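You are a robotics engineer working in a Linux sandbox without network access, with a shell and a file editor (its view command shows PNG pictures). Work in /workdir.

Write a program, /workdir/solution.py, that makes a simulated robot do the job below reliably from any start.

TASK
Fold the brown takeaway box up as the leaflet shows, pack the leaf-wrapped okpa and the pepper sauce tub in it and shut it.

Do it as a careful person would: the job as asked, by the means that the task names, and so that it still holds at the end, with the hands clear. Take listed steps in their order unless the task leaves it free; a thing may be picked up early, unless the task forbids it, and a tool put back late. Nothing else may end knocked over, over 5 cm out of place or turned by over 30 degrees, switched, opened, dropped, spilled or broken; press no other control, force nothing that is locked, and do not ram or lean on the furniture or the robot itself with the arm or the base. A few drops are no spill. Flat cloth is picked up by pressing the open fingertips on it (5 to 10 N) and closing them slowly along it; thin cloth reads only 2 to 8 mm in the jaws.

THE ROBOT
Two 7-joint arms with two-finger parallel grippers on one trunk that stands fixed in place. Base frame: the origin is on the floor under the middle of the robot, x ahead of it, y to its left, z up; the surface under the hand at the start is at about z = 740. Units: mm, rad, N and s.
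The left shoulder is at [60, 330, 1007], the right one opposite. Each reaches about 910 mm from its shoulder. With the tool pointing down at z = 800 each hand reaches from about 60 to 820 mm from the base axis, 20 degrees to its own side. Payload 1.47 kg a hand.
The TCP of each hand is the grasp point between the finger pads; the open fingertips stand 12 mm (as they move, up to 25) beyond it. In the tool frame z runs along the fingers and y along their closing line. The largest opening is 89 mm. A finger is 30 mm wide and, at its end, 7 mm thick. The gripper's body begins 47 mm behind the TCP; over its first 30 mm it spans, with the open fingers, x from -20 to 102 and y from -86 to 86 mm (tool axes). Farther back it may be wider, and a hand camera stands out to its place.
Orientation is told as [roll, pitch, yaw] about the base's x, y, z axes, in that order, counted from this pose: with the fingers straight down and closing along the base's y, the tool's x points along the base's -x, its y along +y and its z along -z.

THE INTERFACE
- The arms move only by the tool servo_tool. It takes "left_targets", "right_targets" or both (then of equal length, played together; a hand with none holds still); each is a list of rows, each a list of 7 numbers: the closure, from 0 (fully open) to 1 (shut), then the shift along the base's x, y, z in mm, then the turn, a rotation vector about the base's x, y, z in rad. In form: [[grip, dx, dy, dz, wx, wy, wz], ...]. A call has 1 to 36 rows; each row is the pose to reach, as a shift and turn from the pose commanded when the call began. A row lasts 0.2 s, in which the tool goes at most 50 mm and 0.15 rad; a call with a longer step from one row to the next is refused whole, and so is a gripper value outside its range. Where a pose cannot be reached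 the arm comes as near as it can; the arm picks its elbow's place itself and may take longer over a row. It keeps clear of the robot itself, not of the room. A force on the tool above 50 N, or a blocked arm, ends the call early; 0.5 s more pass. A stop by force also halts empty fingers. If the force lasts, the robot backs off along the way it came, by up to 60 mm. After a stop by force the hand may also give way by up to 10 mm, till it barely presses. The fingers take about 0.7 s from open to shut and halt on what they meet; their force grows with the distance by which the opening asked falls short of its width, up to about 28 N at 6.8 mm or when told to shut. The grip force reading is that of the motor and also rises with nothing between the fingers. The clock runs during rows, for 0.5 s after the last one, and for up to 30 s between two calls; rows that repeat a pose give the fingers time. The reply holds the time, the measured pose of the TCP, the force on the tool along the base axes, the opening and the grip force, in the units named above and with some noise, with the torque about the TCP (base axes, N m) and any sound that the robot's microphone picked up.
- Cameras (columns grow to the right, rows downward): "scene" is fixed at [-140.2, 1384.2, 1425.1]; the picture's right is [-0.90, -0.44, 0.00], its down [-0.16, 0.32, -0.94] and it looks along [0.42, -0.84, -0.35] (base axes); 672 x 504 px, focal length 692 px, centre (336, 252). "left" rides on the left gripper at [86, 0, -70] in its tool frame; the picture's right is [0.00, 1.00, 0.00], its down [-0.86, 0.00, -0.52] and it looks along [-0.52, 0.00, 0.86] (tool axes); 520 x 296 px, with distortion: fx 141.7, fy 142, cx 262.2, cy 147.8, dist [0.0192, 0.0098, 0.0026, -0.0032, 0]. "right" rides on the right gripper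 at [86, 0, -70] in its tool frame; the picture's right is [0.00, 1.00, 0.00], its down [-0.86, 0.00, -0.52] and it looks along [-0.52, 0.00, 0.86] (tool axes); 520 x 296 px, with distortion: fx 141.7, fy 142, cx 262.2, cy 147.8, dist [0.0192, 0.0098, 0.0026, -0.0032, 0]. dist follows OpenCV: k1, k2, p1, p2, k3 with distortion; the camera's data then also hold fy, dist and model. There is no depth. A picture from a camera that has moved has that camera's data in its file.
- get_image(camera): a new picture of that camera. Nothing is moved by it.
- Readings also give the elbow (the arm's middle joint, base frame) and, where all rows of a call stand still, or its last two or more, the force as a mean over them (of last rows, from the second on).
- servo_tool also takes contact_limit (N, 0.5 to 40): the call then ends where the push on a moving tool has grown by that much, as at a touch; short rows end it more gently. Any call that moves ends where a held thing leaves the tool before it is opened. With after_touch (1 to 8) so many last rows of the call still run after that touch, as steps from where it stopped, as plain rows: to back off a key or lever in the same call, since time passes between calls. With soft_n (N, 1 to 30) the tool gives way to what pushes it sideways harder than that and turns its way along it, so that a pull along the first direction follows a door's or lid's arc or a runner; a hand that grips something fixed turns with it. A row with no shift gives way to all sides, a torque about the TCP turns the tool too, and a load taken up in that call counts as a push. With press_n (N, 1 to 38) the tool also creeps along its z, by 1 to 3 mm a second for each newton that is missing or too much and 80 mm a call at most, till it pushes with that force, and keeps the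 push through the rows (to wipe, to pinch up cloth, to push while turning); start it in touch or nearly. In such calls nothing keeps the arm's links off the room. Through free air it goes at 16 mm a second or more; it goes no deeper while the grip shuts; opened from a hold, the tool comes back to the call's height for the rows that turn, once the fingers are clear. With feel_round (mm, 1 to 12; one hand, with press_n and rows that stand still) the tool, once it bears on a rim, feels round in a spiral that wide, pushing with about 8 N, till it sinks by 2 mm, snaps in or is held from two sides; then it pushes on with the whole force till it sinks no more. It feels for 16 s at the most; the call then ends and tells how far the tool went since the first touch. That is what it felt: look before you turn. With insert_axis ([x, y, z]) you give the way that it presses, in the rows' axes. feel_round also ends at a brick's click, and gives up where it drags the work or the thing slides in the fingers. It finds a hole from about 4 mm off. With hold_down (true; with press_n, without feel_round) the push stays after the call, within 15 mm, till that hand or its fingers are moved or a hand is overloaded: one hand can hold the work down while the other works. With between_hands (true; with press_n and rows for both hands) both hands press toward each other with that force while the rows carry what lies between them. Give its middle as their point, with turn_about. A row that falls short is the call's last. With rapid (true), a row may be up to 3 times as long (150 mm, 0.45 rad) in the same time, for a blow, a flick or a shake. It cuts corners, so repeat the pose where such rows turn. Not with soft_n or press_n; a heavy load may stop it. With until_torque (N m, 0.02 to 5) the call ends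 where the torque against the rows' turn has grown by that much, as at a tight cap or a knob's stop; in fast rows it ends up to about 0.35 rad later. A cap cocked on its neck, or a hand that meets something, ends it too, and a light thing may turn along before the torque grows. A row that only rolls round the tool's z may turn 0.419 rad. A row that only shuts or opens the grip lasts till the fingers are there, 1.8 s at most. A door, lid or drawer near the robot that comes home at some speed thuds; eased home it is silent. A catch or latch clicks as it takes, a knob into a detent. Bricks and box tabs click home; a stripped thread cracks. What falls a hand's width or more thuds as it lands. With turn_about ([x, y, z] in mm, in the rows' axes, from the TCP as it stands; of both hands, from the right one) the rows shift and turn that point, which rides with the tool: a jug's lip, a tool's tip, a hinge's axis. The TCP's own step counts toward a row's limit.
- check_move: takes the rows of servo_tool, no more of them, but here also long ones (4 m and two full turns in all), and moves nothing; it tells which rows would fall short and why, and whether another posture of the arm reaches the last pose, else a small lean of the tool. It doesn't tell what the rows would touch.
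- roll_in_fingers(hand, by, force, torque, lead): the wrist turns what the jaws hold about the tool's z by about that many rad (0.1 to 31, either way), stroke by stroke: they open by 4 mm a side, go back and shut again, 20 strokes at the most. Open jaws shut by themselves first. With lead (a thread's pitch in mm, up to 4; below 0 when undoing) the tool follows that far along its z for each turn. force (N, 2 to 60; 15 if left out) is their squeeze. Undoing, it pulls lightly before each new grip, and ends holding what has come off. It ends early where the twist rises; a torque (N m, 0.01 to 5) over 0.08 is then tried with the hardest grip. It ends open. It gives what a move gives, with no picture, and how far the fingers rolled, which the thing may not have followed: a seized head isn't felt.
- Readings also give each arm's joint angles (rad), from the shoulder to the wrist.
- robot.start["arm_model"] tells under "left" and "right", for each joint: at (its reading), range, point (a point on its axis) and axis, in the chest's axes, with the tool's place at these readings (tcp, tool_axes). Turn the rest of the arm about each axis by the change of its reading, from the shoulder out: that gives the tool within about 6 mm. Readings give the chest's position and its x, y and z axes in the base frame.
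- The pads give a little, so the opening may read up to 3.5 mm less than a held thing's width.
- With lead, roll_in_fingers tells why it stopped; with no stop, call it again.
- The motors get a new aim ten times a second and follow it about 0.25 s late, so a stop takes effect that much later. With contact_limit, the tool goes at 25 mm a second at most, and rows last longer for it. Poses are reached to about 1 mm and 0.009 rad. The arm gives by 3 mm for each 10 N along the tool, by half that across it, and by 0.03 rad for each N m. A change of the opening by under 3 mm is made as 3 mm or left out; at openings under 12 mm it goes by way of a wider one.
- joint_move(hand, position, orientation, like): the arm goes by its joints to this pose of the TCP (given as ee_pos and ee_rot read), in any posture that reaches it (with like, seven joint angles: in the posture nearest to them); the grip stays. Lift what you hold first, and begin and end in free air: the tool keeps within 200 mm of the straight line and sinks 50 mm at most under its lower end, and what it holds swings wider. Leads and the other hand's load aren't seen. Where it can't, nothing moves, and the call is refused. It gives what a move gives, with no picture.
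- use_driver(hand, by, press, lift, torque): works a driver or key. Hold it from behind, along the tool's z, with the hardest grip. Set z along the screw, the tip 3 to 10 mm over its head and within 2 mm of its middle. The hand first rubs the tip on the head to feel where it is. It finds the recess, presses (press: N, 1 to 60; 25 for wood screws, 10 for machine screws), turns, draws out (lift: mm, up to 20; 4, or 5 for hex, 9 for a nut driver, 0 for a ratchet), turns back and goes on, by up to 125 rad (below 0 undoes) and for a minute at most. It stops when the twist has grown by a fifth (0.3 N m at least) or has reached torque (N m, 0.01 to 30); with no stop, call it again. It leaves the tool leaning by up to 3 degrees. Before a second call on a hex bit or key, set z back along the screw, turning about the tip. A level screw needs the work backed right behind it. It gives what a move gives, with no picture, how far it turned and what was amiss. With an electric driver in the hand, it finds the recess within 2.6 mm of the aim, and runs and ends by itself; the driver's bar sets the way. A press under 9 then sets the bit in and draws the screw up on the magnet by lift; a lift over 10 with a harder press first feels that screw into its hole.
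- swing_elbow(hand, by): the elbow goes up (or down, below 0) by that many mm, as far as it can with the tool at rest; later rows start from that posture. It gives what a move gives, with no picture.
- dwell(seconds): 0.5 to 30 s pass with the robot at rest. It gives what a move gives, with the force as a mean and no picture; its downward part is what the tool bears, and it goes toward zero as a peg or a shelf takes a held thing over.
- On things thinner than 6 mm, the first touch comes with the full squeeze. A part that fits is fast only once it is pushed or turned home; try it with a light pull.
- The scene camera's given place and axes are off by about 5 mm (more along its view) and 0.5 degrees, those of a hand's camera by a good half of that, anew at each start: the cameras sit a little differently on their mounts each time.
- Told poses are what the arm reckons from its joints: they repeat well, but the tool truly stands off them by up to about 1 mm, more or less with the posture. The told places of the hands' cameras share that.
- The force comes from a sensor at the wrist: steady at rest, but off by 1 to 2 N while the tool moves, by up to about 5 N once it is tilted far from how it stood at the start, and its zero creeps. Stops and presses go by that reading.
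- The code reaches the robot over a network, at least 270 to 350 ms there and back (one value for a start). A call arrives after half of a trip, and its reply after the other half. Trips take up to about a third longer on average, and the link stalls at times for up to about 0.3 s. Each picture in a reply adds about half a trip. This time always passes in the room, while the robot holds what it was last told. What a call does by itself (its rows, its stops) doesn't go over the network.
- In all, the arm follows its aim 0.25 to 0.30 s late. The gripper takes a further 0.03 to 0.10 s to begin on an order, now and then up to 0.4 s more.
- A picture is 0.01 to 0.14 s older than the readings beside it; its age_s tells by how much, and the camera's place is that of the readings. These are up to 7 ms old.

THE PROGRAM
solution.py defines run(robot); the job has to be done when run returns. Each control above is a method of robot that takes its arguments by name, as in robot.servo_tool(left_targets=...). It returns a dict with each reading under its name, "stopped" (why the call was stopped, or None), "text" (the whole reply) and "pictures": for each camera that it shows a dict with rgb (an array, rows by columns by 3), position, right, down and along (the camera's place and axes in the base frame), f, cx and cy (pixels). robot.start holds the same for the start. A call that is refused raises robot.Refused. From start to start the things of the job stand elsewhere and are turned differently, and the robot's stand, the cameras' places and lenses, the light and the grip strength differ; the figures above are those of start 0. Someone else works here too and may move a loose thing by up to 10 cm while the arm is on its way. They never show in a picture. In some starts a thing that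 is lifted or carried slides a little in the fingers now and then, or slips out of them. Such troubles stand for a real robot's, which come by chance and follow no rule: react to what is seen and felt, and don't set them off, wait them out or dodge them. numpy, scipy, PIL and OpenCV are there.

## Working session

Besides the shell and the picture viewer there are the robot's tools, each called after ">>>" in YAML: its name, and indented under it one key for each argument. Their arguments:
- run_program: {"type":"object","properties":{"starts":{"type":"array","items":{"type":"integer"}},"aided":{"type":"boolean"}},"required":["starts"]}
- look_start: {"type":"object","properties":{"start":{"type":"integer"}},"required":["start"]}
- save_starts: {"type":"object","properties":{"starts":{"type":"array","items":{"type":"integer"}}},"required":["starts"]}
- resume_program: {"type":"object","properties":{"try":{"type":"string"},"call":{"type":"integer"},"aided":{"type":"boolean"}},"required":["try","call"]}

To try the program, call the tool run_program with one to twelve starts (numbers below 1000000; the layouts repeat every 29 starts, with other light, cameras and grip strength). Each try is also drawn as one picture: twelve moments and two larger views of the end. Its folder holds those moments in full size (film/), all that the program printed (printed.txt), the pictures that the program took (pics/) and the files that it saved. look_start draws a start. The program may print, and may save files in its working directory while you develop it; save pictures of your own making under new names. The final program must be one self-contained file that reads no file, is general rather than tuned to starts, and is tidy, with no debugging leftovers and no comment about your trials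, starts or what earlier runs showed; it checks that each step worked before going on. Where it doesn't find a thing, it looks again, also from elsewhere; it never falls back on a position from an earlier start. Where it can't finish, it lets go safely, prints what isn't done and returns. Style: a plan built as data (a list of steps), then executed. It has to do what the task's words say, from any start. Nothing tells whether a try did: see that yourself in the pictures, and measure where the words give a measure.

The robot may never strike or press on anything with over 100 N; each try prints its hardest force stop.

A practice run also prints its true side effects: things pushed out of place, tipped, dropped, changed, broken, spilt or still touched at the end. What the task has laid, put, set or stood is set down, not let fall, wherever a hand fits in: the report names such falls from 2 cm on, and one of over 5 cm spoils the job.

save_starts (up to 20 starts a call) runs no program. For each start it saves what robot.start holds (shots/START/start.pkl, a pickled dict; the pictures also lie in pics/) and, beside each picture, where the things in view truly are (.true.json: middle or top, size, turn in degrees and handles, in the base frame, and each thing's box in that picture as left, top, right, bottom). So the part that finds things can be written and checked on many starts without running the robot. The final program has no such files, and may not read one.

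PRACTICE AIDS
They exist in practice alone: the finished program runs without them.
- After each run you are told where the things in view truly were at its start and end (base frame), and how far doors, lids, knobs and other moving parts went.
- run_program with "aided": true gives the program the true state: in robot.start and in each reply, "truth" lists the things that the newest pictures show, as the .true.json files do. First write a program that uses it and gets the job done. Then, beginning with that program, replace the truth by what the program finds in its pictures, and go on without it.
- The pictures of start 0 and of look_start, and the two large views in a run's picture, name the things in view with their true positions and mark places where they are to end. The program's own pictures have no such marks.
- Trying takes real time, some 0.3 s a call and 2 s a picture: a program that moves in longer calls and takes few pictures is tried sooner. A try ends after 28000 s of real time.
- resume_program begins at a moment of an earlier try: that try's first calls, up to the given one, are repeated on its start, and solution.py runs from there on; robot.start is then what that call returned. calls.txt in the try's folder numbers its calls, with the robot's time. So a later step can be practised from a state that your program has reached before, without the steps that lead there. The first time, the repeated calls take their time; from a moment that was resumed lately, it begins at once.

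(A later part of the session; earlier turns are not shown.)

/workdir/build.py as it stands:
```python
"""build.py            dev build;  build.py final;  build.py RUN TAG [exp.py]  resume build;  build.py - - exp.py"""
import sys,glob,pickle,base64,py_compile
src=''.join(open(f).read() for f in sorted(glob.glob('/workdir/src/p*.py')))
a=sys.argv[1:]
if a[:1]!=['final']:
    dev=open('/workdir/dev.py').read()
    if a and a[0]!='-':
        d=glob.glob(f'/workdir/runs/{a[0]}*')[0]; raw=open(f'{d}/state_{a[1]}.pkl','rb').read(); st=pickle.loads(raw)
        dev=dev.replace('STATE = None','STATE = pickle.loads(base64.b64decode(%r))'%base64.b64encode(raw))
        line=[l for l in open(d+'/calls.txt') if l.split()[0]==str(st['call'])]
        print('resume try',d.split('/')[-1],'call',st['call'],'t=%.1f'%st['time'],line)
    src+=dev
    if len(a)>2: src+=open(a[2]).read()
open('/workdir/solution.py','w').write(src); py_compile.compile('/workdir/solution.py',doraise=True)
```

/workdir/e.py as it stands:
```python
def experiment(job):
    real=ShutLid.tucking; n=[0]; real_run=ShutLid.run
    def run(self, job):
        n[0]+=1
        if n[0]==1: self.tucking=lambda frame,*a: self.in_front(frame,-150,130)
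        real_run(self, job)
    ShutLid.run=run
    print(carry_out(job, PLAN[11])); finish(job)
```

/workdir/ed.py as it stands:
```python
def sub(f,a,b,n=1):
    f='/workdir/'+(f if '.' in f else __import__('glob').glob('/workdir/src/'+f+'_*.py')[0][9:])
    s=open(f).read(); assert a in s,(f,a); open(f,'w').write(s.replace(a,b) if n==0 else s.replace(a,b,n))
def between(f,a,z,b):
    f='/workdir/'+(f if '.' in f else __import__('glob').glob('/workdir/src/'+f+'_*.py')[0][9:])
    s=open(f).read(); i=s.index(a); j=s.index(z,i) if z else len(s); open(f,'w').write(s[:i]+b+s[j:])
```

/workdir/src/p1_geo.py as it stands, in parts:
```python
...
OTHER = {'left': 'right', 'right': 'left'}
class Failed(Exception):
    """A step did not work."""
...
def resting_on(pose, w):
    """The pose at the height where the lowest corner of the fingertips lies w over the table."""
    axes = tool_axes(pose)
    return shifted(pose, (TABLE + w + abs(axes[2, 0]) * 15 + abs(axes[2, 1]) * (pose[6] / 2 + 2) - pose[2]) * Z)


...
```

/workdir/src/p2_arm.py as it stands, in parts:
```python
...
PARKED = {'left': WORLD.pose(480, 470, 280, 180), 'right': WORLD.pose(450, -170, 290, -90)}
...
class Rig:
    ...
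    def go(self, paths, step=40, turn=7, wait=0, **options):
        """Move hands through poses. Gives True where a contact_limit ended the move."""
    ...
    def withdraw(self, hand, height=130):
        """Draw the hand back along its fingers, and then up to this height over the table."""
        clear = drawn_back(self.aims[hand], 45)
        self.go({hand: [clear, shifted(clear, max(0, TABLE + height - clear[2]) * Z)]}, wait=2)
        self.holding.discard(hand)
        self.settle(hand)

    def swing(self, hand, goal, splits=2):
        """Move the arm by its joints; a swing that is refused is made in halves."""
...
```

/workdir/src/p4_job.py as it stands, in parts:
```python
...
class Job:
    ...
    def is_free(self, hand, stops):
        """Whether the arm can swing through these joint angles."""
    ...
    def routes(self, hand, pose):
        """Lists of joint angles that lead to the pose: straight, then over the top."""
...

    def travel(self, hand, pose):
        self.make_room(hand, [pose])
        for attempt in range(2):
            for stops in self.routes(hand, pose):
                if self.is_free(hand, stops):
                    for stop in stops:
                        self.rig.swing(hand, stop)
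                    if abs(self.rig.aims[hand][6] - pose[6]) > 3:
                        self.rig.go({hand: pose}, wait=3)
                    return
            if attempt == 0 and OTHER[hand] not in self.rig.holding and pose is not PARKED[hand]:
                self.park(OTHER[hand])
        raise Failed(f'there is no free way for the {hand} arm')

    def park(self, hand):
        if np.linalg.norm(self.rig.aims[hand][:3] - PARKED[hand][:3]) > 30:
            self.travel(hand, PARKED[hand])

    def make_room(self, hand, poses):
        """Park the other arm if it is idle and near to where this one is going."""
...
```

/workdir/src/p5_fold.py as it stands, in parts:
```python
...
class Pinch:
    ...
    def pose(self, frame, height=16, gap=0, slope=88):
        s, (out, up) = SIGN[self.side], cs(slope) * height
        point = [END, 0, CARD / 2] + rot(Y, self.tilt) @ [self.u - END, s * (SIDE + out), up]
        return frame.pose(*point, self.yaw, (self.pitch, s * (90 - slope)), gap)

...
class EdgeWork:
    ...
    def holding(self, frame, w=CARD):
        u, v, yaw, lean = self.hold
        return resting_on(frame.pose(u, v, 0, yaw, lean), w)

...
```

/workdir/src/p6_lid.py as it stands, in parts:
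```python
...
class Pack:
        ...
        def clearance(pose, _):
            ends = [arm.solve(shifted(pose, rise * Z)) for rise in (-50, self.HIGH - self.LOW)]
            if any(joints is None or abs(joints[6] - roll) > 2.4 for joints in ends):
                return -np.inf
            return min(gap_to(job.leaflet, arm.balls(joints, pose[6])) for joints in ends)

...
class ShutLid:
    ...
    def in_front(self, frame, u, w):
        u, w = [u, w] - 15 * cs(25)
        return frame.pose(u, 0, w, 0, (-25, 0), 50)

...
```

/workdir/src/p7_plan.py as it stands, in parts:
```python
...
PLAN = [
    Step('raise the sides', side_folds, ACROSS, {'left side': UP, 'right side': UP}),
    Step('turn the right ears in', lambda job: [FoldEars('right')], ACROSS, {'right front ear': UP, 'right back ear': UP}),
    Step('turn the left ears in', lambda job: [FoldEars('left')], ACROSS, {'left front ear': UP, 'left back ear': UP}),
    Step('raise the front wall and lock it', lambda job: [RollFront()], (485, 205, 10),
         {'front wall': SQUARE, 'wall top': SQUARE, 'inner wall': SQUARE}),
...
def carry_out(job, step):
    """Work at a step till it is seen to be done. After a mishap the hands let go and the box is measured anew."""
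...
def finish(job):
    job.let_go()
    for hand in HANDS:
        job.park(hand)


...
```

```bash
cd /workdir && cat src/p5*.py
```

```text
# ---------------------------------------------------------------- ways to work on the box
# Each class is one way of doing a step. poses(frame) gives the pairs of poses that have to be
# free for it with the box at that place, and run(job) does it.

class Pinch:
    """A hand that pinches a side wall at u, leaning by pitch, while the tray is tipped by tilt."""

    def __init__(self, hand, side, yaw, tilt=0, pitch=0, u=0):
        self.hand, self.side, self.yaw, self.tilt, self.pitch, self.u = hand, side, yaw, tilt, pitch, u

    def pose(self, frame, height=16, gap=0, slope=88):
        s, (out, up) = SIGN[self.side], cs(slope) * height
        point = [END, 0, CARD / 2] + rot(Y, self.tilt) @ [self.u - END, s * (SIDE + out), up]
        return frame.pose(*point, self.yaw, (self.pitch, s * (90 - slope)), gap)

    def take(self, job, height=16):
        rig, hand, name = job.rig, self.hand, f'{self.side} side'
        job.travel(hand, drawn_back(self.pose(job.box.frame, height, 44), 110))
        job.look(hand)
        astride = self.pose(job.box.frame, height, 44, min(job.box.angles[name] + 4, 88))
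        rig.go({hand: [drawn_back(astride, 55), astride]}, step=20, wait=1)
        rig.holding.add(hand)
        rig.go({hand: [self.pose(job.box.frame, height, gap) for gap in (30, 20, 10, 0)]}, wait=4)
        if not 1 < rig.pose(hand)[6] < 9:
            raise Failed('the side wall is not in the fingers')
        job.box = job.box.with_angles({name: max(87, job.box.angles[name])})

    def release(self, job):
        job.rig.grip(self.hand, 24)
        job.rig.withdraw(self.hand)


def slide_box(job, goal):
    """Take the box by a side wall and slide it to the goal, round whatever is in the way."""
    start = job.box.frame
    change = start.change_to(goal)
    paths = []
    for via in product((0, -60, 60), (0, 60, 120, -60), (0, -0.5, 0.5)):
        middle = start.place + change / 2 + np.multiply(via, [1, 1, change[2]])
        places = np.r_[np.linspace(start.place, middle, 6), np.linspace(middle, start.place + change, 6)[1:]]
        paths.append([Frame(*place) for place in places])
    pinches = [Pinch(hand, side, yaw, job.box.angles['base']) for hand, side, yaw in product(HANDS, HANDS, (180, 0))
               if job.box.angles[f'{side} side'] > 60]

    def clearance(choice, floor):
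        path, pinch = choice
        gaps = [job.room.query(Box(frame, job.box.angles).placed())[0].min() for frame in path]
        least = min(ROOMY, min(gaps) + max(0, ROOMY - min(gaps[0], gaps[-1])))
        if least <= floor:
            return least
        return min(least, job.clearance([{pinch.hand: pinch.pose(frame, gap=44)} for frame in path], floor))

    path, pinch = best_of(product(paths, pinches), clearance)
    job.make_room(pinch.hand, [pinch.pose(frame) for frame in path])
    pinch.take(job)
    path[0] = job.box.frame
    job.rig.go({pinch.hand: [pinch.pose(frame, 17.5) for frame in path]}, step=15, turn=4, wait=2)
    job.box = Box(goal, job.box.angles)
    pinch.release(job)
    job.look(pinch.hand)


def best_of(choices, clearance):
    """The first choice with plenty of room, or else the one with most."""
    best, most = None, -ROOMY
    for choice in choices:
        room = clearance(choice, most)
        if room > most:
            best, most = choice, room
        if most >= ROOMY:
            break
    if best is None:
        raise Failed('there is no room to work')
    return best


class EdgeWork:
    """One hand lifts a flat flap by its edge while the other holds the box down."""

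    def __init__(self, hand, yaw, crease, outward, length, hold):
        self.hand, self.holder, self.yaw, self.length, self.hold = hand, OTHER[hand], yaw, length, hold
        self.crease, self.outward = np.array(crease, float), np.array(outward, float)

    def holding(self, frame, w=CARD):
        u, v, yaw, lean = self.hold
        return resting_on(frame.pose(u, v, 0, yaw, lean), w)

    def pad(self, frame, out, w, lean=5, gap=44):
        """The pose with the outer pad's lower edge this far out from the crease, and this high."""
        back, up = gap / 2 * cs(lean)
        return frame.pose(*self.crease + self.outward * (out - back), w + up, self.yaw, self.outward * lean, gap)

    def hover(self, frame):
        return self.pad(frame, self.length + 6, 100)

    def take_hold(self, job):
        job.travel(self.hand, self.hover(job.box.frame))
        job.travel(self.holder, self.holding(job.box.frame, 110))
        job.look(self.hand, self.holder)
        job.rig.hold_down(self.holder, self.holding(job.box.frame), 30)
        job.look(self.hand)

    def touch_table(self, job):
        """Bring the pad down beside the flap's edge. Gives the height at which it grazes the table."""
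        rig, frame, out = job.rig, job.box.frame, self.length + 6
        rig.go({self.hand: [self.pad(frame, out, 25), self.pad(frame, out, 5)]}, wait=2)
        unloaded, w = rig.force(self.hand), 0.5
        while w > -3.5:
            rig.go({self.hand: self.pad(frame, out, w)}, step=2, wait=2)
            if (rig.force(self.hand) - unloaded)[2] > 1.3:
                break
            w -= 0.8
        return w, unloaded

    def catch(self, job, push, angles):
        """Press the pad against the edge and raise it by friction. Gives whether it came along."""
        rig, frame = job.rig, job.box.frame
        outward = frame.axes @ np.r_[self.outward, 0]
        w, unloaded = self.touch_table(job)
        rows = [self.pad(frame, 6 + self.length * cs(angle)[0], w + (self.length - 3) * cs(angle)[1])
                for angle in [0] * 12 + list(angles)]
        rig.go({self.hand: rows}, wait=1, press_n=push, insert_axis=(-outward).tolist())
        return np.linalg.norm(rig.force(self.hand) - unloaded) > 2

    def back_off(self, job):
        job.rig.go({self.hand: shifted(job.rig.aims[self.hand], job.box.frame.axes @ np.r_[self.outward * 24, 0])},
                   step=10, wait=3)
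        job.rig.settle(self.hand)


class FoldFlap(EdgeWork):
    """Lift a flap, fold it well beyond upright and let it spring back."""

    def __init__(self, name, hand, yaw, u, hold):
        crease, outward = PANELS[name][1:3]
        length, self.overfold = {'side': (WALL, 151), 'wing': (WING, 162), 'flap': (FLAP, 128)}[name.split()[-1]]
        super().__init__(hand, yaw, (u, crease[1]), outward, length, hold)
        self.name = name

    def behind(self, frame, angle):
        """The pose with the pad on the flap's outer face."""
        out, up = (self.length - 10) * cs(angle) + CARD / 2 * cs(angle - 90)
        return self.pad(frame, out, CARD / 2 + up, np.interp(angle, [70, 120], [5, 28]))

    def poses(self, frame):
        mine = (self.behind(frame, self.overfold), self.pad(frame, self.length + 16, 0), self.hover(frame))
        return [{self.hand: pose, self.holder: self.holding(frame)} for pose in mine] + [
            {self.hand: self.hover(frame), self.holder: self.holding(frame, 110)}]

    def raise_edge(self, job):
        """Each catch leaves the edge a little higher, till the pad can take it half way up."""
        for push, top in ((11, 28), (8, 50), (12, 28), (8, 50)):
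            caught = self.catch(job, push, np.linspace(0, top, 7)[1:])
            self.back_off(job)
            if caught and top > 45:
                return
        raise Failed(f'the edge of the {self.name} does not come up')

    def run(self, job):
        rig, hand = job.rig, self.hand
        self.take_hold(job)
        frame, angle = job.box.frame, job.box.angles[self.name]
        if angle < 30:
            self.raise_edge(job)
            rig.go({hand: [self.pad(frame, self.length + 8, 4)] + [self.behind(frame, a) for a in (15, 30, 45)]}, step=10)
        else:
            rig.go({hand: [self.pad(frame, self.length + 6, 30), self.behind(frame, min(angle - 20, 60))]}, step=15)
        rig.go({hand: [self.behind(frame, a) for a in np.linspace(60, self.overfold, 12)]})
        rig.dwell(9)
        rig.go({hand: [self.behind(frame, a) for a in np.linspace(self.overfold, self.overfold / 2, 6)]})
        rig.withdraw(hand)
        rig.withdraw(self.holder)
        ears = {ear: -10 for ear, (parent, *_) in PANELS.items() if parent == self.name}
        job.box = job.box.with_angles(ears | {self.name: 0.58 * self.overfold})
        job.inspect([self.name], 0.7 * self.crease[0])


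def side_folds(job):
    """The ways to raise a side wall that is still down."""
    points = job.box.placed()
    raised = cKDTree(np.vstack([points[points[:, 2] > TABLE + 8], [0, 0, 0]]))
    stances = ((0, 0, 22), (0, 0, 10), (-40, -22, 8), (40, 22, 8))
    for (u, lengthwise, away), swap, yaw, holder_yaw, side in product(
            stances, (False, True), (180, 0), (180, 0, 90, -90), HANDS):
        hold = (u, -38 * SIGN[side], holder_yaw, (lengthwise, -away * SIGN[side]))
        way = FoldFlap(f'{side} side', OTHER[side] if swap else side, yaw, u, hold)
        pose = way.holding(job.box.frame)
        if job.box.angles[way.name] < 65 and gap_to(raised, hand_balls(tcp_of(pose), tool_axes(pose), 0)) > 3:
            yield way


class FoldEars:
    """Push both ears of a side wall round while the other hand pinches the opposite wall."""

    def __init__(self, side):
        self.hand, self.s = side, SIGN[side]
        self.pinch = Pinch(OTHER[side], OTHER[side], 180)
        self.ears = {f'{side} front ear': -1, f'{side} back ear': 1}

    def behind(self, frame, end, angle, height=22, off=0):
        """The pose with a corner of the shut fingers on the ear's outer face."""
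        out, up = cs(82)
        upward, inward, outward = np.array([0, self.s * out, up]), np.array([0, -self.s * up, out]), end * X
        along, across = 40 * cs(angle) + (CARD / 2 + off) * cs(angle - 90)
        corner = np.array([end * 73.2, self.s * SIDE, CARD / 2]) + height * upward + along * outward + across * inward
        return frame.pose(*corner + 15 * outward + np.interp(angle, [90, 91], [-12, 12]) * inward, 180, (0, self.s * 8))

    def poses(self, frame):
        return [{self.hand: self.behind(frame, end, angle, height, off), self.pinch.hand: self.pinch.pose(frame)}
                for end in (1, -1) for angle, height, off in ((0, 22, 28), (0, 90, 28), (95, 22, 0))]

    def run(self, job):
        rig, hand = job.rig, self.hand
        flat = {name: end for name, end in self.ears.items() if job.box.angles[name] < 65}
        job.travel(hand, self.behind(job.box.frame, next(iter(flat.values()), -1), 0, 110, 28))
        self.pinch.take(job)
        job.look(hand)
        frame = job.box.frame
        for end in flat.values():
            rig.go({hand: [self.behind(frame, end, 0, height, 28) for height in (80, 22)]})
            rig.go({hand: [self.behind(frame, end, a) for a in (*range(0, 91, 10), *np.linspace(91, 160, 8))]}, step=8)
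            rig.dwell(8)
            rig.go({hand: [self.behind(frame, end, a) for a in (140, 120, 100)] + [self.behind(frame, end, 100, 80)]})
        rig.withdraw(hand)
        self.pinch.release(job)
        job.box = job.box.with_angles(dict.fromkeys(flat, 87) | {f'{hand} side': 74})
        upright = Pinch(hand, hand, 180)
        upright.take(job)
        upright.release(job)
        job.inspect(flat)


class RollFront(EdgeWork):
    """Raise the front wall, roll its inner half over the ears and press the tabs into their slots."""

    def __init__(self):
        super().__init__('right', -90, (-END, 0), (-1, 0), 105.4, (35, 0, 90, (22, 0)))

    def inner_pad(self, frame, u, w, lean, gap):
        back, down = gap / 2 * cs(lean)
        return frame.pose(u - back, 0, w - down, self.yaw, (-lean, 0), gap)

    def finger_back(self, frame, wall, fold, off=0, lean=None, gap=0):
        """The pose with the inner fingertip's back on the inner wall, or off it, with the walls at these angles."""
        out, w = 56.8 * cs(wall) + 34 * cs(wall + fold) + (CARD / 2 + off) * cs(wall + fold - 90)
        lean = np.interp(wall + fold, [90, 145, 165], [35, 20, 6]) if lean is None else lean
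        return self.inner_pad(frame, *np.array([-END - out, CARD / 2 + w]) - 7 * cs(lean), lean, gap)

    def underneath(self, frame, out, w=9, lean=25):
        return self.inner_pad(frame, *np.array([-END - out, w]) - 7 * cs(lean), lean, 0)

    def rolling(self, frame, angle, lean):
        """The jaws astride the upright wall, with the inner wall turned down by this angle."""
        u, w = np.array([-68.8, 51.4]) + min(31 + angle / 15, 34) * cs(-angle) + CARD / 2 * cs(90 - angle)
        return self.inner_pad(frame, u, w, lean, (u + 79) / cs(lean)[0])

    def palm(self, frame, w, gap, lean=53):
        return frame.pose(-78.6 + gap / 2, 5, w, self.yaw, (0, -lean), gap)

    def poses(self, frame):
        mine = (self.underneath(frame, 85, 13, 35), self.pad(frame, 80, 35, -15), self.rolling(frame, 15, 14),
                self.rolling(frame, 75, 1), self.palm(frame, 20, 14), self.hover(frame))
        return [{self.hand: pose, self.holder: self.holding(frame)} for pose in mine]

    def sprung_back(self, job, top, inner):
        """Note how the walls will stand if they are let go, since their outline hardly shows it."""
        least = {'front wall': 52, 'wall top': top, 'inner wall': inner}
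        job.box = job.box.with_angles({name: max(job.box.angles[name], angle) for name, angle in least.items()})
        job.creased['front wall'] = 50

    def kink(self, job):
        """Bend the inner wall up. The pad pushes hard and slanting down, so that the other creases stay flat."""
        rig, hand, frame = job.rig, self.hand, job.box.frame
        if not self.catch(job, 11, (2, 4, 6)):
            raise Failed('the edge of the inner wall does not come up')
        for stage in ((98, 16, -2), (94, 24, -12), (88, 31, -15)):
            rig.go({hand: self.pad(frame, *stage)}, step=1.5, turn=2, wait=1,
                   press_n=21, insert_axis=frame.axes[:, 0].tolist())
        rig.go({hand: [self.pad(frame, 76, 38, -12, 38), self.pad(frame, 66, 45, -5, 34)]}, step=3, turn=3, wait=2)
        rig.go({hand: [self.pad(frame, 95, 45), self.pad(frame, 115, 45), self.hover(frame)]}, wait=2)
        rig.settle(hand)
        job.box = job.box.with_angles({'inner wall': 33})
        job.look(hand)

    def raise_wall(self, job):
        """Push the inner wall with the shut fingers till it lies nearly level, and open them across the front wall."""
        rig, frame, angles = job.rig, job.box.frame, job.box.angles
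        wall, fold = angles['front wall'], angles['wall top'] + angles['inner wall']
        if wall < 25:
            path = [self.underneath(frame, 120, 70), self.underneath(frame, 120), self.underneath(frame, 100, 9, 28),
                    self.underneath(frame, 85, 13, 35)]
            wall, fold = -5, 66
        else:
            path = [shifted(self.finger_back(frame, wall, fold, 25), rise * Z) for rise in (30, 0)]
        last_fold = max(75, fold + 8)
        last_wall = max(165 - last_fold, wall)
        rig.go({self.hand: path[:2]}, wait=2)
        rig.go({self.hand: path[2:] + [self.finger_back(frame, *stage) for stage in np.linspace(
            (wall, fold), (last_wall, last_fold), 10)]}, step=4, wait=1)
        rig.go({self.hand: [self.finger_back(frame, last_wall, last_fold, 0, 5, gap) for gap in range(0, 51, 10)]}, wait=4)
        rig.go({self.hand: self.finger_back(frame, last_wall, last_fold, 0, 14, 50)}, step=4, wait=1)
        self.sprung_back(job, 0, 45)

    def roll(self, job, unloaded):
        """With the outer pad behind the front wall, turn the inner wall down."""
        rig, hand, frame = job.rig, self.hand, job.box.frame
        push = 0
        for turn in ((0, 20), (15, 14), (30, 8), (45, 5), (60, 3), (75, 1)):
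            blocked = rig.go({hand: self.rolling(frame, *turn)}, step=4, wait=2, contact_limit=20)
            lengthwise, _, upward = (rig.force(hand) - unloaded) @ frame.axes
            if blocked or abs(lengthwise) > 10:
                raise Failed('the inner wall does not turn down')
            push = max(push, upward)
        if push < 2:
            raise Failed('the finger is not on the inner wall')
        self.sprung_back(job, 27, 72)
        rig.go({hand: self.palm(frame, 22, 13, 0)}, step=4, wait=4)

    def lock(self, job):
        """Lean over, press the wall's top with the palm and work the jaws till both tabs click."""
        rig, hand, frame = job.rig, self.hand, job.box.frame
        rig.go({hand: [self.palm(frame, 26, 13, 25), self.palm(frame, 33, 13)]}, step=3, turn=4, wait=2)
        for gap in (9, 0, 15, 0, 15, 0, 15):
            rig.go({hand: opened(rig.aims[hand], gap)}, wait=10, press_n=36, hold_down=True, insert_axis=[0, 0, -1])
            if gap == 15 and rig.heard.count('click') >= 2:
                rig.dwell(6)
                break
        rig.go({hand: self.palm(frame, 40, 18)}, step=4, wait=3)
        rig.go({hand: [self.palm(frame, 55, 20, 25), self.palm(frame, 110, 20, 0)]}, step=10, wait=2)
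        rig.settle(hand)
        if rig.heard.count('click') < 2:
            raise Failed('the tabs do not click home')

    def run(self, job):
        self.take_hold(job)
        if job.box.angles['front wall'] + job.box.angles['inner wall'] < 20:
            self.kink(job)
        unloaded, job.rig.heard = job.rig.force(self.hand), ''
        self.raise_wall(job)
        self.roll(job, unloaded)
        self.lock(job)
        job.rig.withdraw(self.holder)
        job.box = job.box.with_angles({'front wall': 89, 'wall top': 87, 'inner wall': 93, 'left side': 89, 'right side': 89})
        job.inspect()
```

```bash
cd /workdir && cat src/p6*.py dev.py; cat S P M
```

```text
class TipTray:
    """Pinch a side wall and tip the tray about the back crease, through these tilts."""

    def __init__(self, hand, side, yaw, tilts):
        self.hand, self.side, self.yaw, self.tilts = hand, side, yaw, tilts

    def pinch(self, tilt):
        camera_on_top = self.yaw == 180
        return Pinch(self.hand, self.side, self.yaw, tilt, tilt - max(self.tilts) * (0.5 if camera_on_top else 0.3), 25)

    def poses(self, frame):
        return [{self.hand: drawn_back(self.pinch(tilt).pose(frame, 22, 44), back)}
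                for tilt, back in (*product(self.tilts, [0]), (self.tilts[0], 110), (self.tilts[-1], 60))]

    def run(self, job):
        self.pinch(self.tilts[0]).take(job, 22)
        for first, last in pairwise(self.tilts):
            path = [self.pinch(tilt).pose(job.box.frame, 22.5) for tilt in np.linspace(first, last, 24)]
            job.rig.go({self.hand: path}, wait=2)
            if last > 80:
                job.rig.dwell(9)
                job.box = job.box.with_angles({'back wall': self.tilts[-1]})
        job.box = job.box.with_angles({'base': self.tilts[-1]})
        self.pinch(self.tilts[-1]).release(job)
        job.inspect(['base', 'back wall'], 100)


def tray_tips(*tilts):
    return lambda job: [TipTray(hand, side, yaw, (job.box.angles['base'], *tilts))
                        for hand, side, yaw in product(HANDS, HANDS, (0, 180))]


def lid_folds(name, u, yaws, hold):
    """The ways to fold a flap of the lid, which has to lie on the table for it."""
    def ways(job):
        if job.box.angles['base'] < job.box.angles['back wall'] / 2:
            return tray_tips(job.box.angles['back wall'])(job)
        return [FoldFlap(name, 'left', yaw, u, hold) for yaw in yaws]
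    return ways


class Pack:
    """Pick up a piece of food and set it down in the tray, at u along its middle."""

    LOW, HIGH = 62, 125

    def __init__(self, food, u, yaw):
        self.food, self.u, self.hand, self.yaw = food, u, 'right', yaw

    def over_berth(self, frame, w):
        return frame.pose(self.u, 0, w, self.yaw, gap=self.food.squeeze)

    def poses(self, frame):
        return [{self.hand: self.over_berth(frame, w)} for w in (10, self.HIGH)]

    def grasp(self, job, place):
        """The pose low over the food from which the wrist has the shortest turn to the berth."""
        arm, goal = job.rig.arms[self.hand], self.over_berth(job.box.frame, self.LOW)
        turns = [0, 180] if self.food is OKPA else goal[3] - place.heading + np.array([0, 45, -45, 90, -90])
        roll = arm.solve(goal)[6]

        def clearance(pose, _):
            ends = [arm.solve(shifted(pose, rise * Z)) for rise in (-50, self.HIGH - self.LOW)]
            if any(joints is None or abs(joints[6] - roll) > 2.4 for joints in ends):
                return -np.inf
            return min(gap_to(job.leaflet, arm.balls(joints, pose[6])) for joints in ends)

        poses = [place.pose(0, 0, self.LOW, turn, gap=66) for turn in turns]
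        return best_of(sorted(poses, key=lambda pose: abs(wrap(pose[3] - goal[3]))), clearance)

    def reach_for(self, job, place):
        """Come down astride the food, looking on the way, till the fingertips are just over the ground."""
        rig, hand = job.rig, self.hand
        pose = self.grasp(job, place)
        job.travel(hand, shifted(pose, (self.HIGH - self.LOW) * Z))
        for _ in range(2):
            place, before = self.food.find(job.view(hand), job.floor, place), place
            if place is None or np.linalg.norm(place.origin - before.origin) > 20:
                raise Failed(f'the {self.food.name} has moved')
            pose[:4] += [*place.origin - before.origin, wrap(2 * (place.heading - before.heading)) / 2]
            rig.go({hand: pose}, step=20, wait=2)
        rig.go({hand: shifted(pose, -self.LOW * Z)}, step=3, contact_limit=3)
        ground = rig.pose(hand)[2] - TABLE
        if ground > BOARD_TOP + 5:
            raise Failed(f'something is in the way beside the {self.food.name}')
        rig.go({hand: shifted(pose, (ground + 5 - self.LOW) * Z)}, wait=1)

    def squeeze(self, job):
        """Shut the jaws, and anew with another opening till the force is within the food's range."""
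        gap, (least, most) = self.food.squeeze, self.food.grip
        for _ in range(4):
            job.rig.grip(self.hand, 58, gap + 5, gap)
            force = job.rig.reading[f'{self.hand}_finger_force']
            if least < force < most or not self.holds(job):
                break
            gap += np.clip((force - (least + most) / 2) / 2.3, -1.5, 2)

    def holds(self, job):
        return job.rig.aims[self.hand][6] + 0.6 < job.rig.pose(self.hand)[6] < 60

    def carry(self, job, pose):
        """Take the food over the walls to this place."""
        here = job.rig.aims[self.hand]
        for end in (here, opened(pose, here[6])):
            if self.holds(job):
                job.rig.go({self.hand: shifted(end, (TABLE + self.food.lift - end[2]) * Z)}, step=20, turn=5, wait=1)
        if not self.holds(job):
            raise Failed(f'the {self.food.name} is not in the fingers')

    def lower(self, job):
        """Go down till the food lies flat; if it stands on one end, tip it over that end. Gives whether it lies."""
        rig, hand = job.rig, self.hand
        top = rig.aims[hand]
        for sway in np.outer([0, 40, -40], tool_axes(top)[:, 0]):
            height = top[2] - TABLE - 2
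            arc = [shifted(top, (sin - 0.5) * sway + (cos - 1) * height * Z) for cos, sin in cs(np.arange(0, 91, 15)).T]
            rig.go({hand: arc}, step=3, contact_limit=5)
            if rig.pose(hand)[2] < TABLE + BOARD_TOP + 13:
                return True
            top = shifted(top, (rig.aims[hand][2] + 4 - top[2]) * Z)
            rig.go({hand: [shifted(rig.aims[hand], 4 * Z), top]}, step=10, wait=2)
        return False

    def release(self, job):
        job.rig.grip(self.hand, 61)
        job.rig.withdraw(self.hand, self.HIGH)

    def deliver(self, job):
        """Bring what the jaws hold into the tray, or else back to where it lay."""
        origin = job.rig.aims[self.hand]
        try:
            self.carry(job, self.over_berth(job.box.frame, 0))
            job.look(self.hand)
            self.carry(job, self.over_berth(job.box.frame, 0))
            if not self.lower(job):
                raise Failed(f'the {self.food.name} does not go down into the box')
        except Failed:
            self.carry(job, origin)
            self.lower(job)
            self.release(job)
            raise
        self.release(job)

    def run(self, job):
        job.make_room(self.hand, [self.over_berth(job.box.frame, self.HIGH)])
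        place = job.seek(self.food)
        if not job.note_packed(self.food, place):
            self.reach_for(job, place)
            self.squeeze(job)
            self.deliver(job)
            job.check_packed(self.food)


def packings(food, yaws):
    """The ways to pack this food: at the back of the tray, or at its front if the back is taken."""
    return lambda job: [Pack(food, -30 if sum(job.packed.values()) > 0 else 30, yaw) for yaw in yaws]


def on_lid(back, lid, along, off=0):
    """The point (u, w) this far along the lid and off it to the inside, with back wall and lid at these angles."""
    return [END, CARD / 2] + WALL * cs(back) + along * cs(back + lid) + off * cs(back + lid + 90)


class ShutLid:
    """The left hand brings the lid over; the right one keeps the box from sliding and tucks the flap in."""

    # back wall, lid, where along the lid the fingertip pushes, the hand's lean and its opening
    SWING = ((52, 6, 118, 55, 0), (63, 9, 108, 52, 0), (72, 10, 92, 48, 0), (80, 12, 76, 45, 0), (88, 18, 72, 40, 0),
             (90, 30, 72, 40, 30), (90, 45, 72, 38, 70))

    def __init__(self, back, lid):
        self.back, self.lid = back, lid

    def pushing(self, frame, back, lid, along, lean, gap, off=4):
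        u, w = on_lid(back, lid, along, -off) + gap / 2 * cs(-lean)
        return frame.pose(u, 0, w, 90, (lean, 0), gap)

    def astride(self, frame, lid):
        """One finger on the lid and the other behind the back wall."""
        first, second = on_lid(90, lid, 72, -2), np.array([END + 2, 40])
        (u, w), (along, up) = (first + second) / 2, second - first
        return frame.pose(u, 0, w, 90, (-np.degrees(np.arctan2(up, along)), 0), np.hypot(along, up))

    def in_front(self, frame, u, w):
        u, w = [u, w] - 15 * cs(25)
        return frame.pose(u, 0, w, 0, (-25, 0), 50)

    def tucking(self, frame, lid, flap, along, push):
        u, w = on_lid(90, lid, LID) + along * cs(90 + lid + flap) + CARD / 2 * cs(lid + flap)
        return self.in_front(frame, u + push, w)

    def behind(self, frame, along=175):
        return self.pushing(frame, self.back, self.lid, along, 55, 0, 42)

    def poses(self, frame):
        return [{'left': self.behind(frame), 'right': self.in_front(frame, -110, 120)},
                {'left': self.pushing(frame, 90, 30, 72, 40, 30), 'right': self.in_front(frame, -79, 42)},
                {'left': self.astride(frame, 78), 'right': self.tucking(frame, 77, 104, 18, 4)},
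                {'left': self.astride(frame, 93), 'right': self.in_front(frame, -150, 130)}]

    def run(self, job):
        rig = job.rig
        job.travel('left', self.behind(job.box.frame))
        job.travel('right', self.in_front(job.box.frame, -110, 120))
        job.look('right', 'left')
        frame = job.box.frame
        rig.holding.update(HANDS)
        rig.go({'right': [self.in_front(frame, u, w) for u, w in ((-90, 80), (-90, 42), (-79, 42))]}, step=15)
        swing = [stage for stage in self.SWING if stage[0] + stage[1] > min(self.back + self.lid, 110)]
        rig.go({'left': [self.behind(frame), self.behind(frame, 120)] + [self.pushing(frame, *stage) for stage in swing]},
               step=10, turn=4, wait=1)
        rig.go({'left': self.astride(frame, 58)}, step=5, turn=4, wait=2)
        rig.go({'right': [self.in_front(frame, -108, w) for w in (50, 118)]}, step=15)
        rig.go({'left': self.astride(frame, 66)}, step=5, turn=4, wait=2)
        rig.go({'right': [self.tucking(frame, 66, flap, 22, push) for flap, push in (
            (25, -4), (50, -4), (74, -3), (85, 0), (95, 2), (104, 4))]}, step=3, wait=2)
        rig.go({'right': [self.tucking(frame, lid, 104, 18, 4) for lid in (70, 74, 77)],
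                'left': [self.astride(frame, lid + 1) for lid in (70, 74, 77)]}, step=2, wait=2)
        rig.go({'right': [self.in_front(frame, -85, 80), self.in_front(frame, -150, 130)]}, step=10, wait=1)
        if rig.go({'left': [self.astride(frame, lid) for lid in (82, 86, 90, 93)]}, step=2, wait=2, contact_limit=6):
            job.box = job.box.with_angles({'back wall': 51, 'lid': 48, 'flap': 62})
            raise Failed('the flap does not go in')
        rig.dwell(9)
        rig.go({'left': drawn_back(rig.aims['left'], 15)}, step=3)
        rig.withdraw('left')
        rig.holding.clear()
        job.box = job.box.with_angles({'back wall': 88, 'lid': 92, 'flap': 87})
        job.inspect(['back wall', 'lid'], 130)




# ================================================================ practice harness (not part of the final program)
import base64, pickle, traceback, time
STATE = None
def log(*a):
    with open('log.txt', 'a') as f: print(*a, file=f)
def short(name): return ''.join(w[0] for w in name.split()).upper()
class Proxy:
    def __init__(s, robot):
        s.r = robot; s.start = robot.start; s.Refused = robot.Refused; s.n = STATE['call'] if STATE else 0; s.T = {}; s.t = 0; s.job = None; s.prev = ''
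        s.keep(robot.start)
    def keep(s, r):
        for t in r.get('truth') or []: s.T[t['name'].replace('brown takeaway box ', '')] = t
        s.t = r.get('time', s.t)
    def frame(s):
        b = s.T.get('brown takeaway box')
        return Frame(*b['centre'][:2] - END * (1 - cs(b['tilt'])[0]) * cs(b['yaw'] + 90), b['yaw'] + 90) if b else (s.job.box.frame if s.job.box else WORLD)
    def angles(s): return {short(n): round(t['now']) for n, t in sorted(s.T.items()) if abs(t.get('now', 0)) > 1.6}
    def __getattr__(s, name):
        def call(**kw):
            try: r = getattr(s.r, name)(**kw)
            except s.Refused as e:
                log('   REFUSED', name, str(e)[:200]); raise
            s.n += 1; s.keep(r)
            if name == 'get_image': return r
            F = s.frame(); rig = s.job.rig; old = rig.reading; rig.reading = r
            hands = [h for h in HANDS if h + '_targets' in kw or kw.get('hand') == h or name == 'dwell']
            o = '%d %s' % (s.n, 'J' if name == 'joint_move' else 'D' if name == 'dwell' else 'P' if 'press_n' in kw else 's')
            for h in hands:
                o += ' %s:%.0f,%.0f,%.1f g%.0f' % (h[0], *F.local(rig.pose(h)[:3]), rig.pose(h)[6])
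                f = rig.force(h) @ F.axes
                if 40 < rig.pose(h)[6] < 60 and r[h + '_finger_force'] > 2.5: o += ' G%.1f' % r[h + '_finger_force']
                if np.abs(f).max() > 1.5: o += ' F%.0f,%.0f,%.0f' % tuple(f)
            c = gap_between(rig.balls('left'), rig.balls('right')); c2 = min(gap_to(s.job.room, rig.balls(h)) for h in HANDS)
            if c < 12: o += ' ARMS%.0f' % c
            if r['right_elbow'][1] < -375: o += ' ELBOW%.0f' % r['right_elbow'][1]
            if c2 < 5: o += ' ROOM%.0f' % c2
            rig.reading = old
            A = s.angles(); P = getattr(s, 'A', None) if 'A' in s.__dict__ else {}
            ch = [k for k in sorted(set(A) | set(P)) if abs(A.get(k, 0) - P.get(k, 0)) >= 2]
            s.A = {**P, **{k: A.get(k, 0) for k in ch}}
            o += ''.join(' %s=%d' % (k, A.get(k, 0)) for k in ch)
            b = s.T.get('brown takeaway box')
            if b:
                now = np.array([*F.place, b['tilt']])
                if 'B' not in s.__dict__ or np.abs(now - s.B).max() >= 2: s.B = now; o += ' box=%d,%d,%d,t%d' % tuple(now)
            ex = [l[:150] for l in r['text'].split('\n') if l and not l.startswith(('time', 'left_', 'right_', 'chest', 'left joints', 'right joints', 'taken', 'stops so', 'hardest', 'head pan'))]
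            if 'truth' in r and name != 'joint_move':
                for n, k in (('leaf-wrapped okpa', 'OK'), ('pepper sauce tub', 'TUB')):
                    t = s.T.get(n)
                    if t and np.abs(np.subtract(t['centre'], s.__dict__.get(k, 0))).max() >= 2: s.__dict__[k] = t['centre']; o += ' %s=%d,%d,%d,y%d,t%d' % (k, *F.local(t['centre']), wrap(t['yaw'] - F.heading), t['tilt'])
            if ex or name == 'joint_move': o += ' j%s' % np.round(r[hands[0] + '_joint angles'], 1)
            log(o, *(ex if ex else ()))
            return r
        return call
_fit_box = fit_box
def fit_box(views, box, slack=None, calibrate=False):
    b, shares, doubt = _fit_box(views, box, slack, calibrate); F = PX.frame(); A = PX.angles()
    d = np.r_[F.local(b.frame.origin)[:2], wrap(b.frame.heading - F.heading)]
    off = ''.join(' %s %.0f/%d' % (short(n), a, A.get(short(n).replace('F', 'LF') if n == 'flap' else short(n).replace('W', 'LW') if 'wing' in n else short(n), PX.T['brown takeaway box']['tilt'] if n == 'base' and PX.T else 0)) for n, a in b.angles.items() if slack and slack.get(n, 0) > 2)
    log('   fit', ''.join(v.hand[0] for v in views), 'err %.1f,%.1f,%.1f' % tuple(d), 'share', np.round(shares, 2), 'doubt %.1f' % doubt, off, *(['mount', views[0].mount.round(1)] if calibrate else []))
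    return b, shares, doubt
def _logged(food, key):
    def find(*a):
        F = _finds[key](*a); t = PX.T.get(key)
        log('   food', food.name, F and F.place.round(1), t and (t['centre'], t['yaw'], t['tilt'])); return F
    return find
_finds = {'leaf-wrapped okpa': find_okpa, 'pepper sauce tub': find_tub}
_wrapped = {'okpa': _logged(OKPA, 'leaf-wrapped okpa'), 'sauce tub': _logged(TUB, 'pepper sauce tub')}
Food.find = property(lambda s: _wrapped[s.name])
_best_of = best_of
def best_of(choices, clearance):
    t = time.time(); c = _best_of(choices, clearance); dt = time.time() - t
    def tell(x):
        if isinstance(x, Frame): return str(x.place.round())
        if isinstance(x, np.ndarray): return str(x.round())
        if isinstance(x, list): return 'via %s' % x[len(x) // 2].place.round()
        return type(x).__name__ + str({k: v for k, v in vars(x).items() if k in ('hand', 'side', 'name', 'yaw')}) if hasattr(x, '__dict__') else str(x)
    if not isinstance(c, np.ndarray): log('   chose', *map(tell, c if isinstance(c, tuple) else [c]), 'room %.0f' % clearance(c, -99), '%.1fs' % dt)
    return c
_init = Failed.__init__
def _failed(self, *a): _init(self, *a); log('   FAILED', *a)
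Failed.__init__ = _failed
def save(job, tag):
    st = dict(call=PX.n, time=PX.t, place=job.box.frame.place, angles=job.box.angles, mounts=job.mounts, room=np.array(job.room.data, np.float32), board=job.board.place,
              aims=job.rig.aims, holding=job.rig.holding, packed=job.packed, creased=job.creased, start={k: PX.start[k] for k in ('arm_model', 'chest position')}, T=PX.T)
    import os
    while os.path.exists('state_%s.pkl' % tag): tag = str(tag) + 'r'
    pickle.dump(st, open('state_%s.pkl' % tag, 'wb'))
_do = do
def do(job, step):
    k = PLAN.index(step); log('== step', k, step.title, 'call', PX.n, 't=%.0f' % PX.t, PX.angles()); save(job, k); _do(job, step)
_Job = Job
class Job(_Job):
    def __init__(s, robot):
        super().__init__(robot); robot.job = s
        if STATE:
            s.box = Box(Frame(*STATE['place']), STATE['angles']); s.mounts = STATE['mounts']; s.room = cKDTree(STATE['room']); s.leaflet = cKDTree(STATE['room'][361:361 + 2580]); s.board = Frame(*STATE['board'])
            s.rig.aims = STATE['aims']; s.rig.holding = STATE['holding']; s.packed = dict(STATE['packed']) if isinstance(STATE['packed'], dict) else dict.fromkeys(STATE['packed'], 30)
            s.surveyed = True; s.creased = dict(STATE.get('creased', {}))
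_run = run
def run(robot):
    global PX
    PX = Proxy(robot)
    if STATE: PX.start = {**robot.start, **STATE['start']}; PX.T = {**STATE['T'], **PX.T}
    try:
        if 'experiment' in globals(): experiment(Job(PX))
        else: _run(PX)
    except Exception:
        log(*[l.strip()[-60:] for l in traceback.format_exc().split('\n') if 'File' in l or 'Error' in l][-5:])
    log('== end call', PX.n, 't=%.0f' % PX.t, PX.angles())
    if PX.job.box and PX.job.board: save(PX.job, 'end')
    print('t=%.0f' % PX.t, PX.angles())
#!/bin/bash
# summary of the newest N runs
for d in $(ls -d /workdir/runs/*/ | tail -${1:-1}); do echo "## $d"; grep -E '^==|FAILED|REFUSED|File|Error' $d/log.txt | sed -E 's/ \{.*//' | awk '/^== step/{printf "%s[%s] ",$3,$(NF-1);next}{print}' | cut -c1-260; tail -1 $d/log.txt | sed -E "s/.*\{//; s/'//g; s/: /=/g; s/,//g"; done
#!/bin/bash
# P run_start from to
awk -v a=$2 -v b=$3 '/^[0-9]+ /{n=$1} n>=a && n<=b' /workdir/runs/$1/log.txt | sed -E "s/ j\[[^]]*\]//; s/ \{.*//; s/stopped in row [0-9]+ \([a-z]+ hand\): //; s/the force on the tool changed by as much.*/TOUCH/; s/the held thing left the.*/LEFT/; s/the arm was blocked.*/BLOCKED/" | cut -c1-${4:-120}
#!/bin/bash
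cd /workdir; (timeout 570 python3 mock.py 0 1 2 3 4 5 6 7 8 9 10 11 12 13 14 > m1.txt 2>&1 & timeout 570 python3 mock.py 15 16 17 18 19 20 21 22 23 24 25 26 27 28 > m2.txt 2>&1; wait)
cat m1.txt m2.txt | sed -E 's/450,215,0//g; s/485,205,10//g; s/430,110,50//g; s/440,110,85//g; s/<ll>//g; s/ +/ /g; s/ y180//g; s/ h180\/22//g; s/ h-90\/22//; s/ worst \[ 15\. -1.\.\]//; s/(\| )+/| /g' | sed -E "s,^([0-9]+) .*(worst),\1 \2,"
```

```bash
cd /workdir && python3 - <<'E'
from ed import *
between('p4','    def travel(self, hand, pose):','    def park(self, hand):','''    def free_route(self, hand, pose):
        return next((stops for stops in self.routes(hand, pose) if self.is_free(hand, stops)), None)

    def travel(self, hand, pose):
        """Swing the arm to the pose. While no way is free, park the other arm, and then go straight up first."""
        self.make_room(hand, [pose])
        stops = self.free_route(hand, pose)
        if stops is None and OTHER[hand] not in self.rig.holding and pose is not PARKED[hand]:
            self.park(OTHER[hand])
            stops = self.free_route(hand, pose)
        raised = resting_on(self.rig.aims[hand], 250)
        if stops is None and raised[2] > self.rig.aims[hand][2] and self.clearance([{hand: raised}]) > 0:
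            self.rig.go({hand: raised}, step=20, wait=2)
            stops = self.free_route(hand, pose)
        if stops is None:
            raise Failed(f'there is no free way for the {hand} arm')
        for stop in stops:
            self.rig.swing(hand, stop)
        if abs(self.rig.aims[hand][6] - pose[6]) > 3:
            self.rig.go({hand: pose}, wait=3)

''')
sub('p6',"""self.in_front(frame, -150, 130)]}, step=10, wait=1)
""","""self.in_front(frame, -150, 130)]}, step=10, wait=1)
        rig.holding.discard('right')
""")
sub('p6',"""        rig.withdraw('left')
        rig.holding.clear()
""","""        rig.withdraw('left')
""")
E
python3 build.py 072_start159 11 e.py
```

```text
resume try 072_start159 call 430 t=1030.9 ['430 1031.3 s get_image\n']
```

>>> resume_program:
  try: "072_start159"
  call: 430
  aided: true

```text
start 159: the program ran to its end; ended at 1213 s after 64 calls; force stops 0; side effects: none; picture: runs/079_start159/film.png
truly, at the start (base frame, mm): brown takeaway box middle [521.0, 270.0, 741.0], turned -96.0 degrees; leaf-wrapped okpa middle [467.0, -46.0, 765.0], turned -3.0 degrees; brown takeaway box inside top [523.0, 270.0, 743.0], turned -96.0 degrees; pepper sauce tub middle [458.0, -133.0, 764.0], turned -6.0 degrees; brown takeaway box left front ear middle [431.0, 396.0, 741.0], turned to -0.0 degrees (shut 90.0, open 0.0); brown takeaway box front wall middle [420.0, 280.0, 741.0], turned to -0.0 degrees (shut 90.0, open 0.0); brown takeaway box wall top middle [392.0, 283.0, 741.0], turned to -0.0 degrees (shut 90.0, open 0.0); brown takeaway box inner wall middle [364.0, 286.0, 741.0], turned to -0.0 degrees (shut 90.0, open 0.0); brown takeaway box left side middle [533.0, 386.0, 741.0],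 turned to 0.0 degrees (shut 90.0, open 0.0); brown takeaway box right front ear middle [408.0, 164.0, 741.0], turned to -0.0 degrees (shut 90.0, open 0.0); brown takeaway box left back ear middle [634.0, 376.0, 741.0], turned to 0.0 degrees (shut 90.0, open 0.0); brown takeaway box back wall middle [623.0, 260.0, 741.0], turned to -0.0 degrees (shut 90.0, open 0.0); brown takeaway box right side middle [510.0, 154.0, 741.0], turned to 0.0 degrees (shut 90.0, open 0.0); serving board middle [463.0, -88.0, 744.0], turned -6.0 degrees; brown takeaway box right back ear middle [610.0, 144.0, 741.0], turned to 0.0 degrees (shut 90.0, open 0.0); brown takeaway box left lid wing middle [732.0, 355.0, 741.0], turned to 0.0 degrees (shut 90.0, open 0.0)
truly, at the end (base frame, mm): brown takeaway box inside top [440.0, 130.0, 743.0], turned -5.0 degrees; serving board middle [463.0, -88.0, 744.0], turned -6.0 degrees; brown takeaway box wall top middle [433.0, 55.0, 792.0], turned to 81.0 degrees (shut 90.0, open 0.0); brown takeaway box front wall middle [433.0, 52.0, 767.0], turned to 89.5 degrees (shut 90.0, open 0.0); brown takeaway box inner wall middle [434.0, 59.0, 768.0], turned to 98.1 degrees (shut 90.0, open 0.0); brown takeaway box lid flap middle [434.0, 63.0, 766.0], turned to 85.9 degrees (shut 90.0, open 0.0); brown takeaway box back wall middle [447.0, 205.0, 767.0], turned to 88.0 degrees (shut 90.0, open 0.0); brown takeaway box lid middle [441.0, 135.0, 789.0], turned to 94.0 degrees (shut 90.0, open 0.0); brown takeaway box right side middle [531.0, 120.0, 767.0], turned to 89.6 degrees (shut 90.0, open 0.0); brown takeaway box left lid wing middle [356.0, 140.0, 770.0], turned to 95.8 degrees (shut 90.0, open 0.0); brown takeaway box left side middle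 [349.0, 136.0, 767.0], turned to 89.6 degrees (shut 90.0, open 0.0); box leaflet middle [832.0, -107.0, 873.0], turned -80.0 degrees
truly, parts that move: brown takeaway box left front ear turns from 90 (shut) to 0 (open) degrees: -0 at the start, -0 to 89.8 on the way, 89.8 at the end; brown takeaway box front wall turns from 90 (shut) to 0 (open) degrees: -0 at the start, -0 to 89.8 on the way, 89.5 at the end; brown takeaway box wall top turns from 90 (shut) to 0 (open) degrees: -0 at the start, -0 to 81.3 on the way, 81 at the end; brown takeaway box inner wall turns from 90 (shut) to 0 (open) degrees: -0 at the start, -0 to 98.1 on the way, 98.1 at the end; brown takeaway box left side turns from 90 (shut) to 0 (open) degrees: 0 at the start, 0 to 89.7 on the way, 89.6 at the end; brown takeaway box right front ear turns from 90 (shut) to 0 (open) degrees: -0 at the start, -0 to 89.6 on the way, 89.6 at the end; brown takeaway box left back ear turns from 90 (shut) to 0 (open) degrees: 0 at the start, 0 to 98.2 on the way, 89.5 at the end; brown takeaway box back wall turns from 90 (shut) to 0 (open) degrees: -0 at the start, -0 to 90.5 on the way, 88 at the end
While trying to shut the lid: the flap does not go in
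True
t=1213 {'BW': 88, 'FW': 90, 'IW': 98, 'LBE': 90, 'LFE': 90, 'LLW': 96, 'LS': 90, 'L': 94, 'LF': 86, 'RBE': 90, 'RFE': 90, 'RLW': 92, 'RS': 90, 'WT': 81}
```

```bash
cd /workdir && ./P 079_start159 430 500 130 | tail -62; cat > e.py <<'E'
def experiment(job):
    for k in (9,10,11): print(k, carry_out(job, PLAN[k]))
    finish(job)
E
python3 build.py 072_start170 9 e.py
```

```text
   fit l err 0.8,-0.4,-0.3 share 0.95 doubt 0.6 
436 s l:1,92,17.3 g44
437 s l:1,92,17.8 g3
438 s l:1,92,18.1 g3 box=438,129,85,t0 OK=31,0,18,y-90,t1 TUB=-30,0,18,y-91,t0
439 s l:0,92,18.8 g24
440 s l:1,93,130.6 g24
   fit l err 1.2,-0.3,-0.4 share 0.95 doubt 0.6 
442 J l:287,-2,260.3 g24 F3,0,2
443 J l:286,-1,93.7 g24 F3,-0,2
444 s l:287,-3,94.3 g0 F3,-0,2
445 J r:-122,1,111.9 g0
446 s r:-122,0,114.1 g50
   fit rl err 1.0,-0.0,-0.2 share 0.97 doubt 0.5 
449 s r:-92,1,35.5 g50
450 s l:57,-1,83.9 g70 F4,-1,2 BW=90 L=42 LBE=90 RBE=90
451 s l:57,-0,84.4 g70 F4,-0,2
452 s l:48,-0,65.8 g80 F3,-0,3 L=57
453 s r:-121,0,111.9 g50
454 s l:46,-1,62.4 g80 F4,-0,2 L=64
455 s r:-163,0,124.0 g50
456 s l:44,-0,55.0 g78 F1,-1,2 r:-163,0,124.0 g50 L=76
457 s r:-162,1,124.2 g50
458 s l:42,-1,51.4 g75 F2,-0,3 L=84 LF=50 TOUCH
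   FAILED the flap does not go in
459 s l:52,-1,129.2 g75 F2,-0,0 BW=75 L=57 LBE=88 LF=60
460 J r:-297,-37,291.4 g50 RBE=88
461 s r:-297,-37,289.9 g0
462 s l:52,-1,258.7 g75 BW=50 L=47 LBE=86
463 J l:53,-0,260.1 g75
464 J l:344,-10,287.4 g75
465 J l:-14,0,255.1 g75
466 J l:-14,0,230.0 g75
467 s l:-14,0,235.1 g89
   fit l err 0.0,-1.6,0.1 share 0.96 doubt 0.8  BW 52/50 L 45/47
== step 11 shut the lid call 468 t=1135
   chose [441. 129.  85.] ShutLid{} room 15 0.0s
469 J l:-14,1,259.9 g89
470 J l:138,-2,226.8 g89 F3,-0,2
471 s l:127,-1,219.7 g0 F3,-0,2
472 J r:-123,-2,112.5 g0
473 s r:-123,-1,113.6 g50
   fit rl err 0.5,-1.3,-0.1 share 0.94 doubt 0.5 
476 s r:-92,-1,35.1 g50
477 s l:58,-2,85.5 g71 F4,-1,8 BW=78 L=58 LBE=98 LLW=95 RBE=94 RLW=92
478 s l:48,-0,65.0 g81 F4,-0,1 BW=87 L=61 LBE=89 RBE=89
479 s r:-121,-0,111.2 g50 OK=31,-1,18,y-90,t1
480 s l:46,-1,61.1 g80 F2,-0,2 L=67
481 s r:-68,-1,81.8 g50 F-3,0,0 BW=85 L=71 LF=105
482 s l:43,0,54.6 g78 F4,-1,1 r:-74,-0,59.3 g50 F-3,0,1 L=81 LF=108 box=440,129,85,t0 TUB=-31,0,17,y-91,t0
483 s r:-162,-0,123.4 g50 BW=87 LF=94
484 s l:43,-1,45.3 g76 F0,-0,2 L=94 LF=86
485 D l:43,-1,45.1 g75 r:-162,-0,123.4 g50
486 s l:44,0,60.0 g75
487 s l:50,-0,129.7 g75
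488 J l:117,-1,230.3 g75
489 s l:116,0,234.5 g89
   fit l err -0.3,-2.7,0.4 share 0.97 doubt 0.5  BW 91/88 L 85/94
491 J l:344,-10,292.4 g89
492 s l:344,-10,280.1 g0
493 J r:-296,-36,292.1 g50
494 s r:-296,-36,289.1 g0
== end call 494 t=1213
resume try 072_start170 call 359 t=864.5 ['359 864.8 s get_image\n']
```

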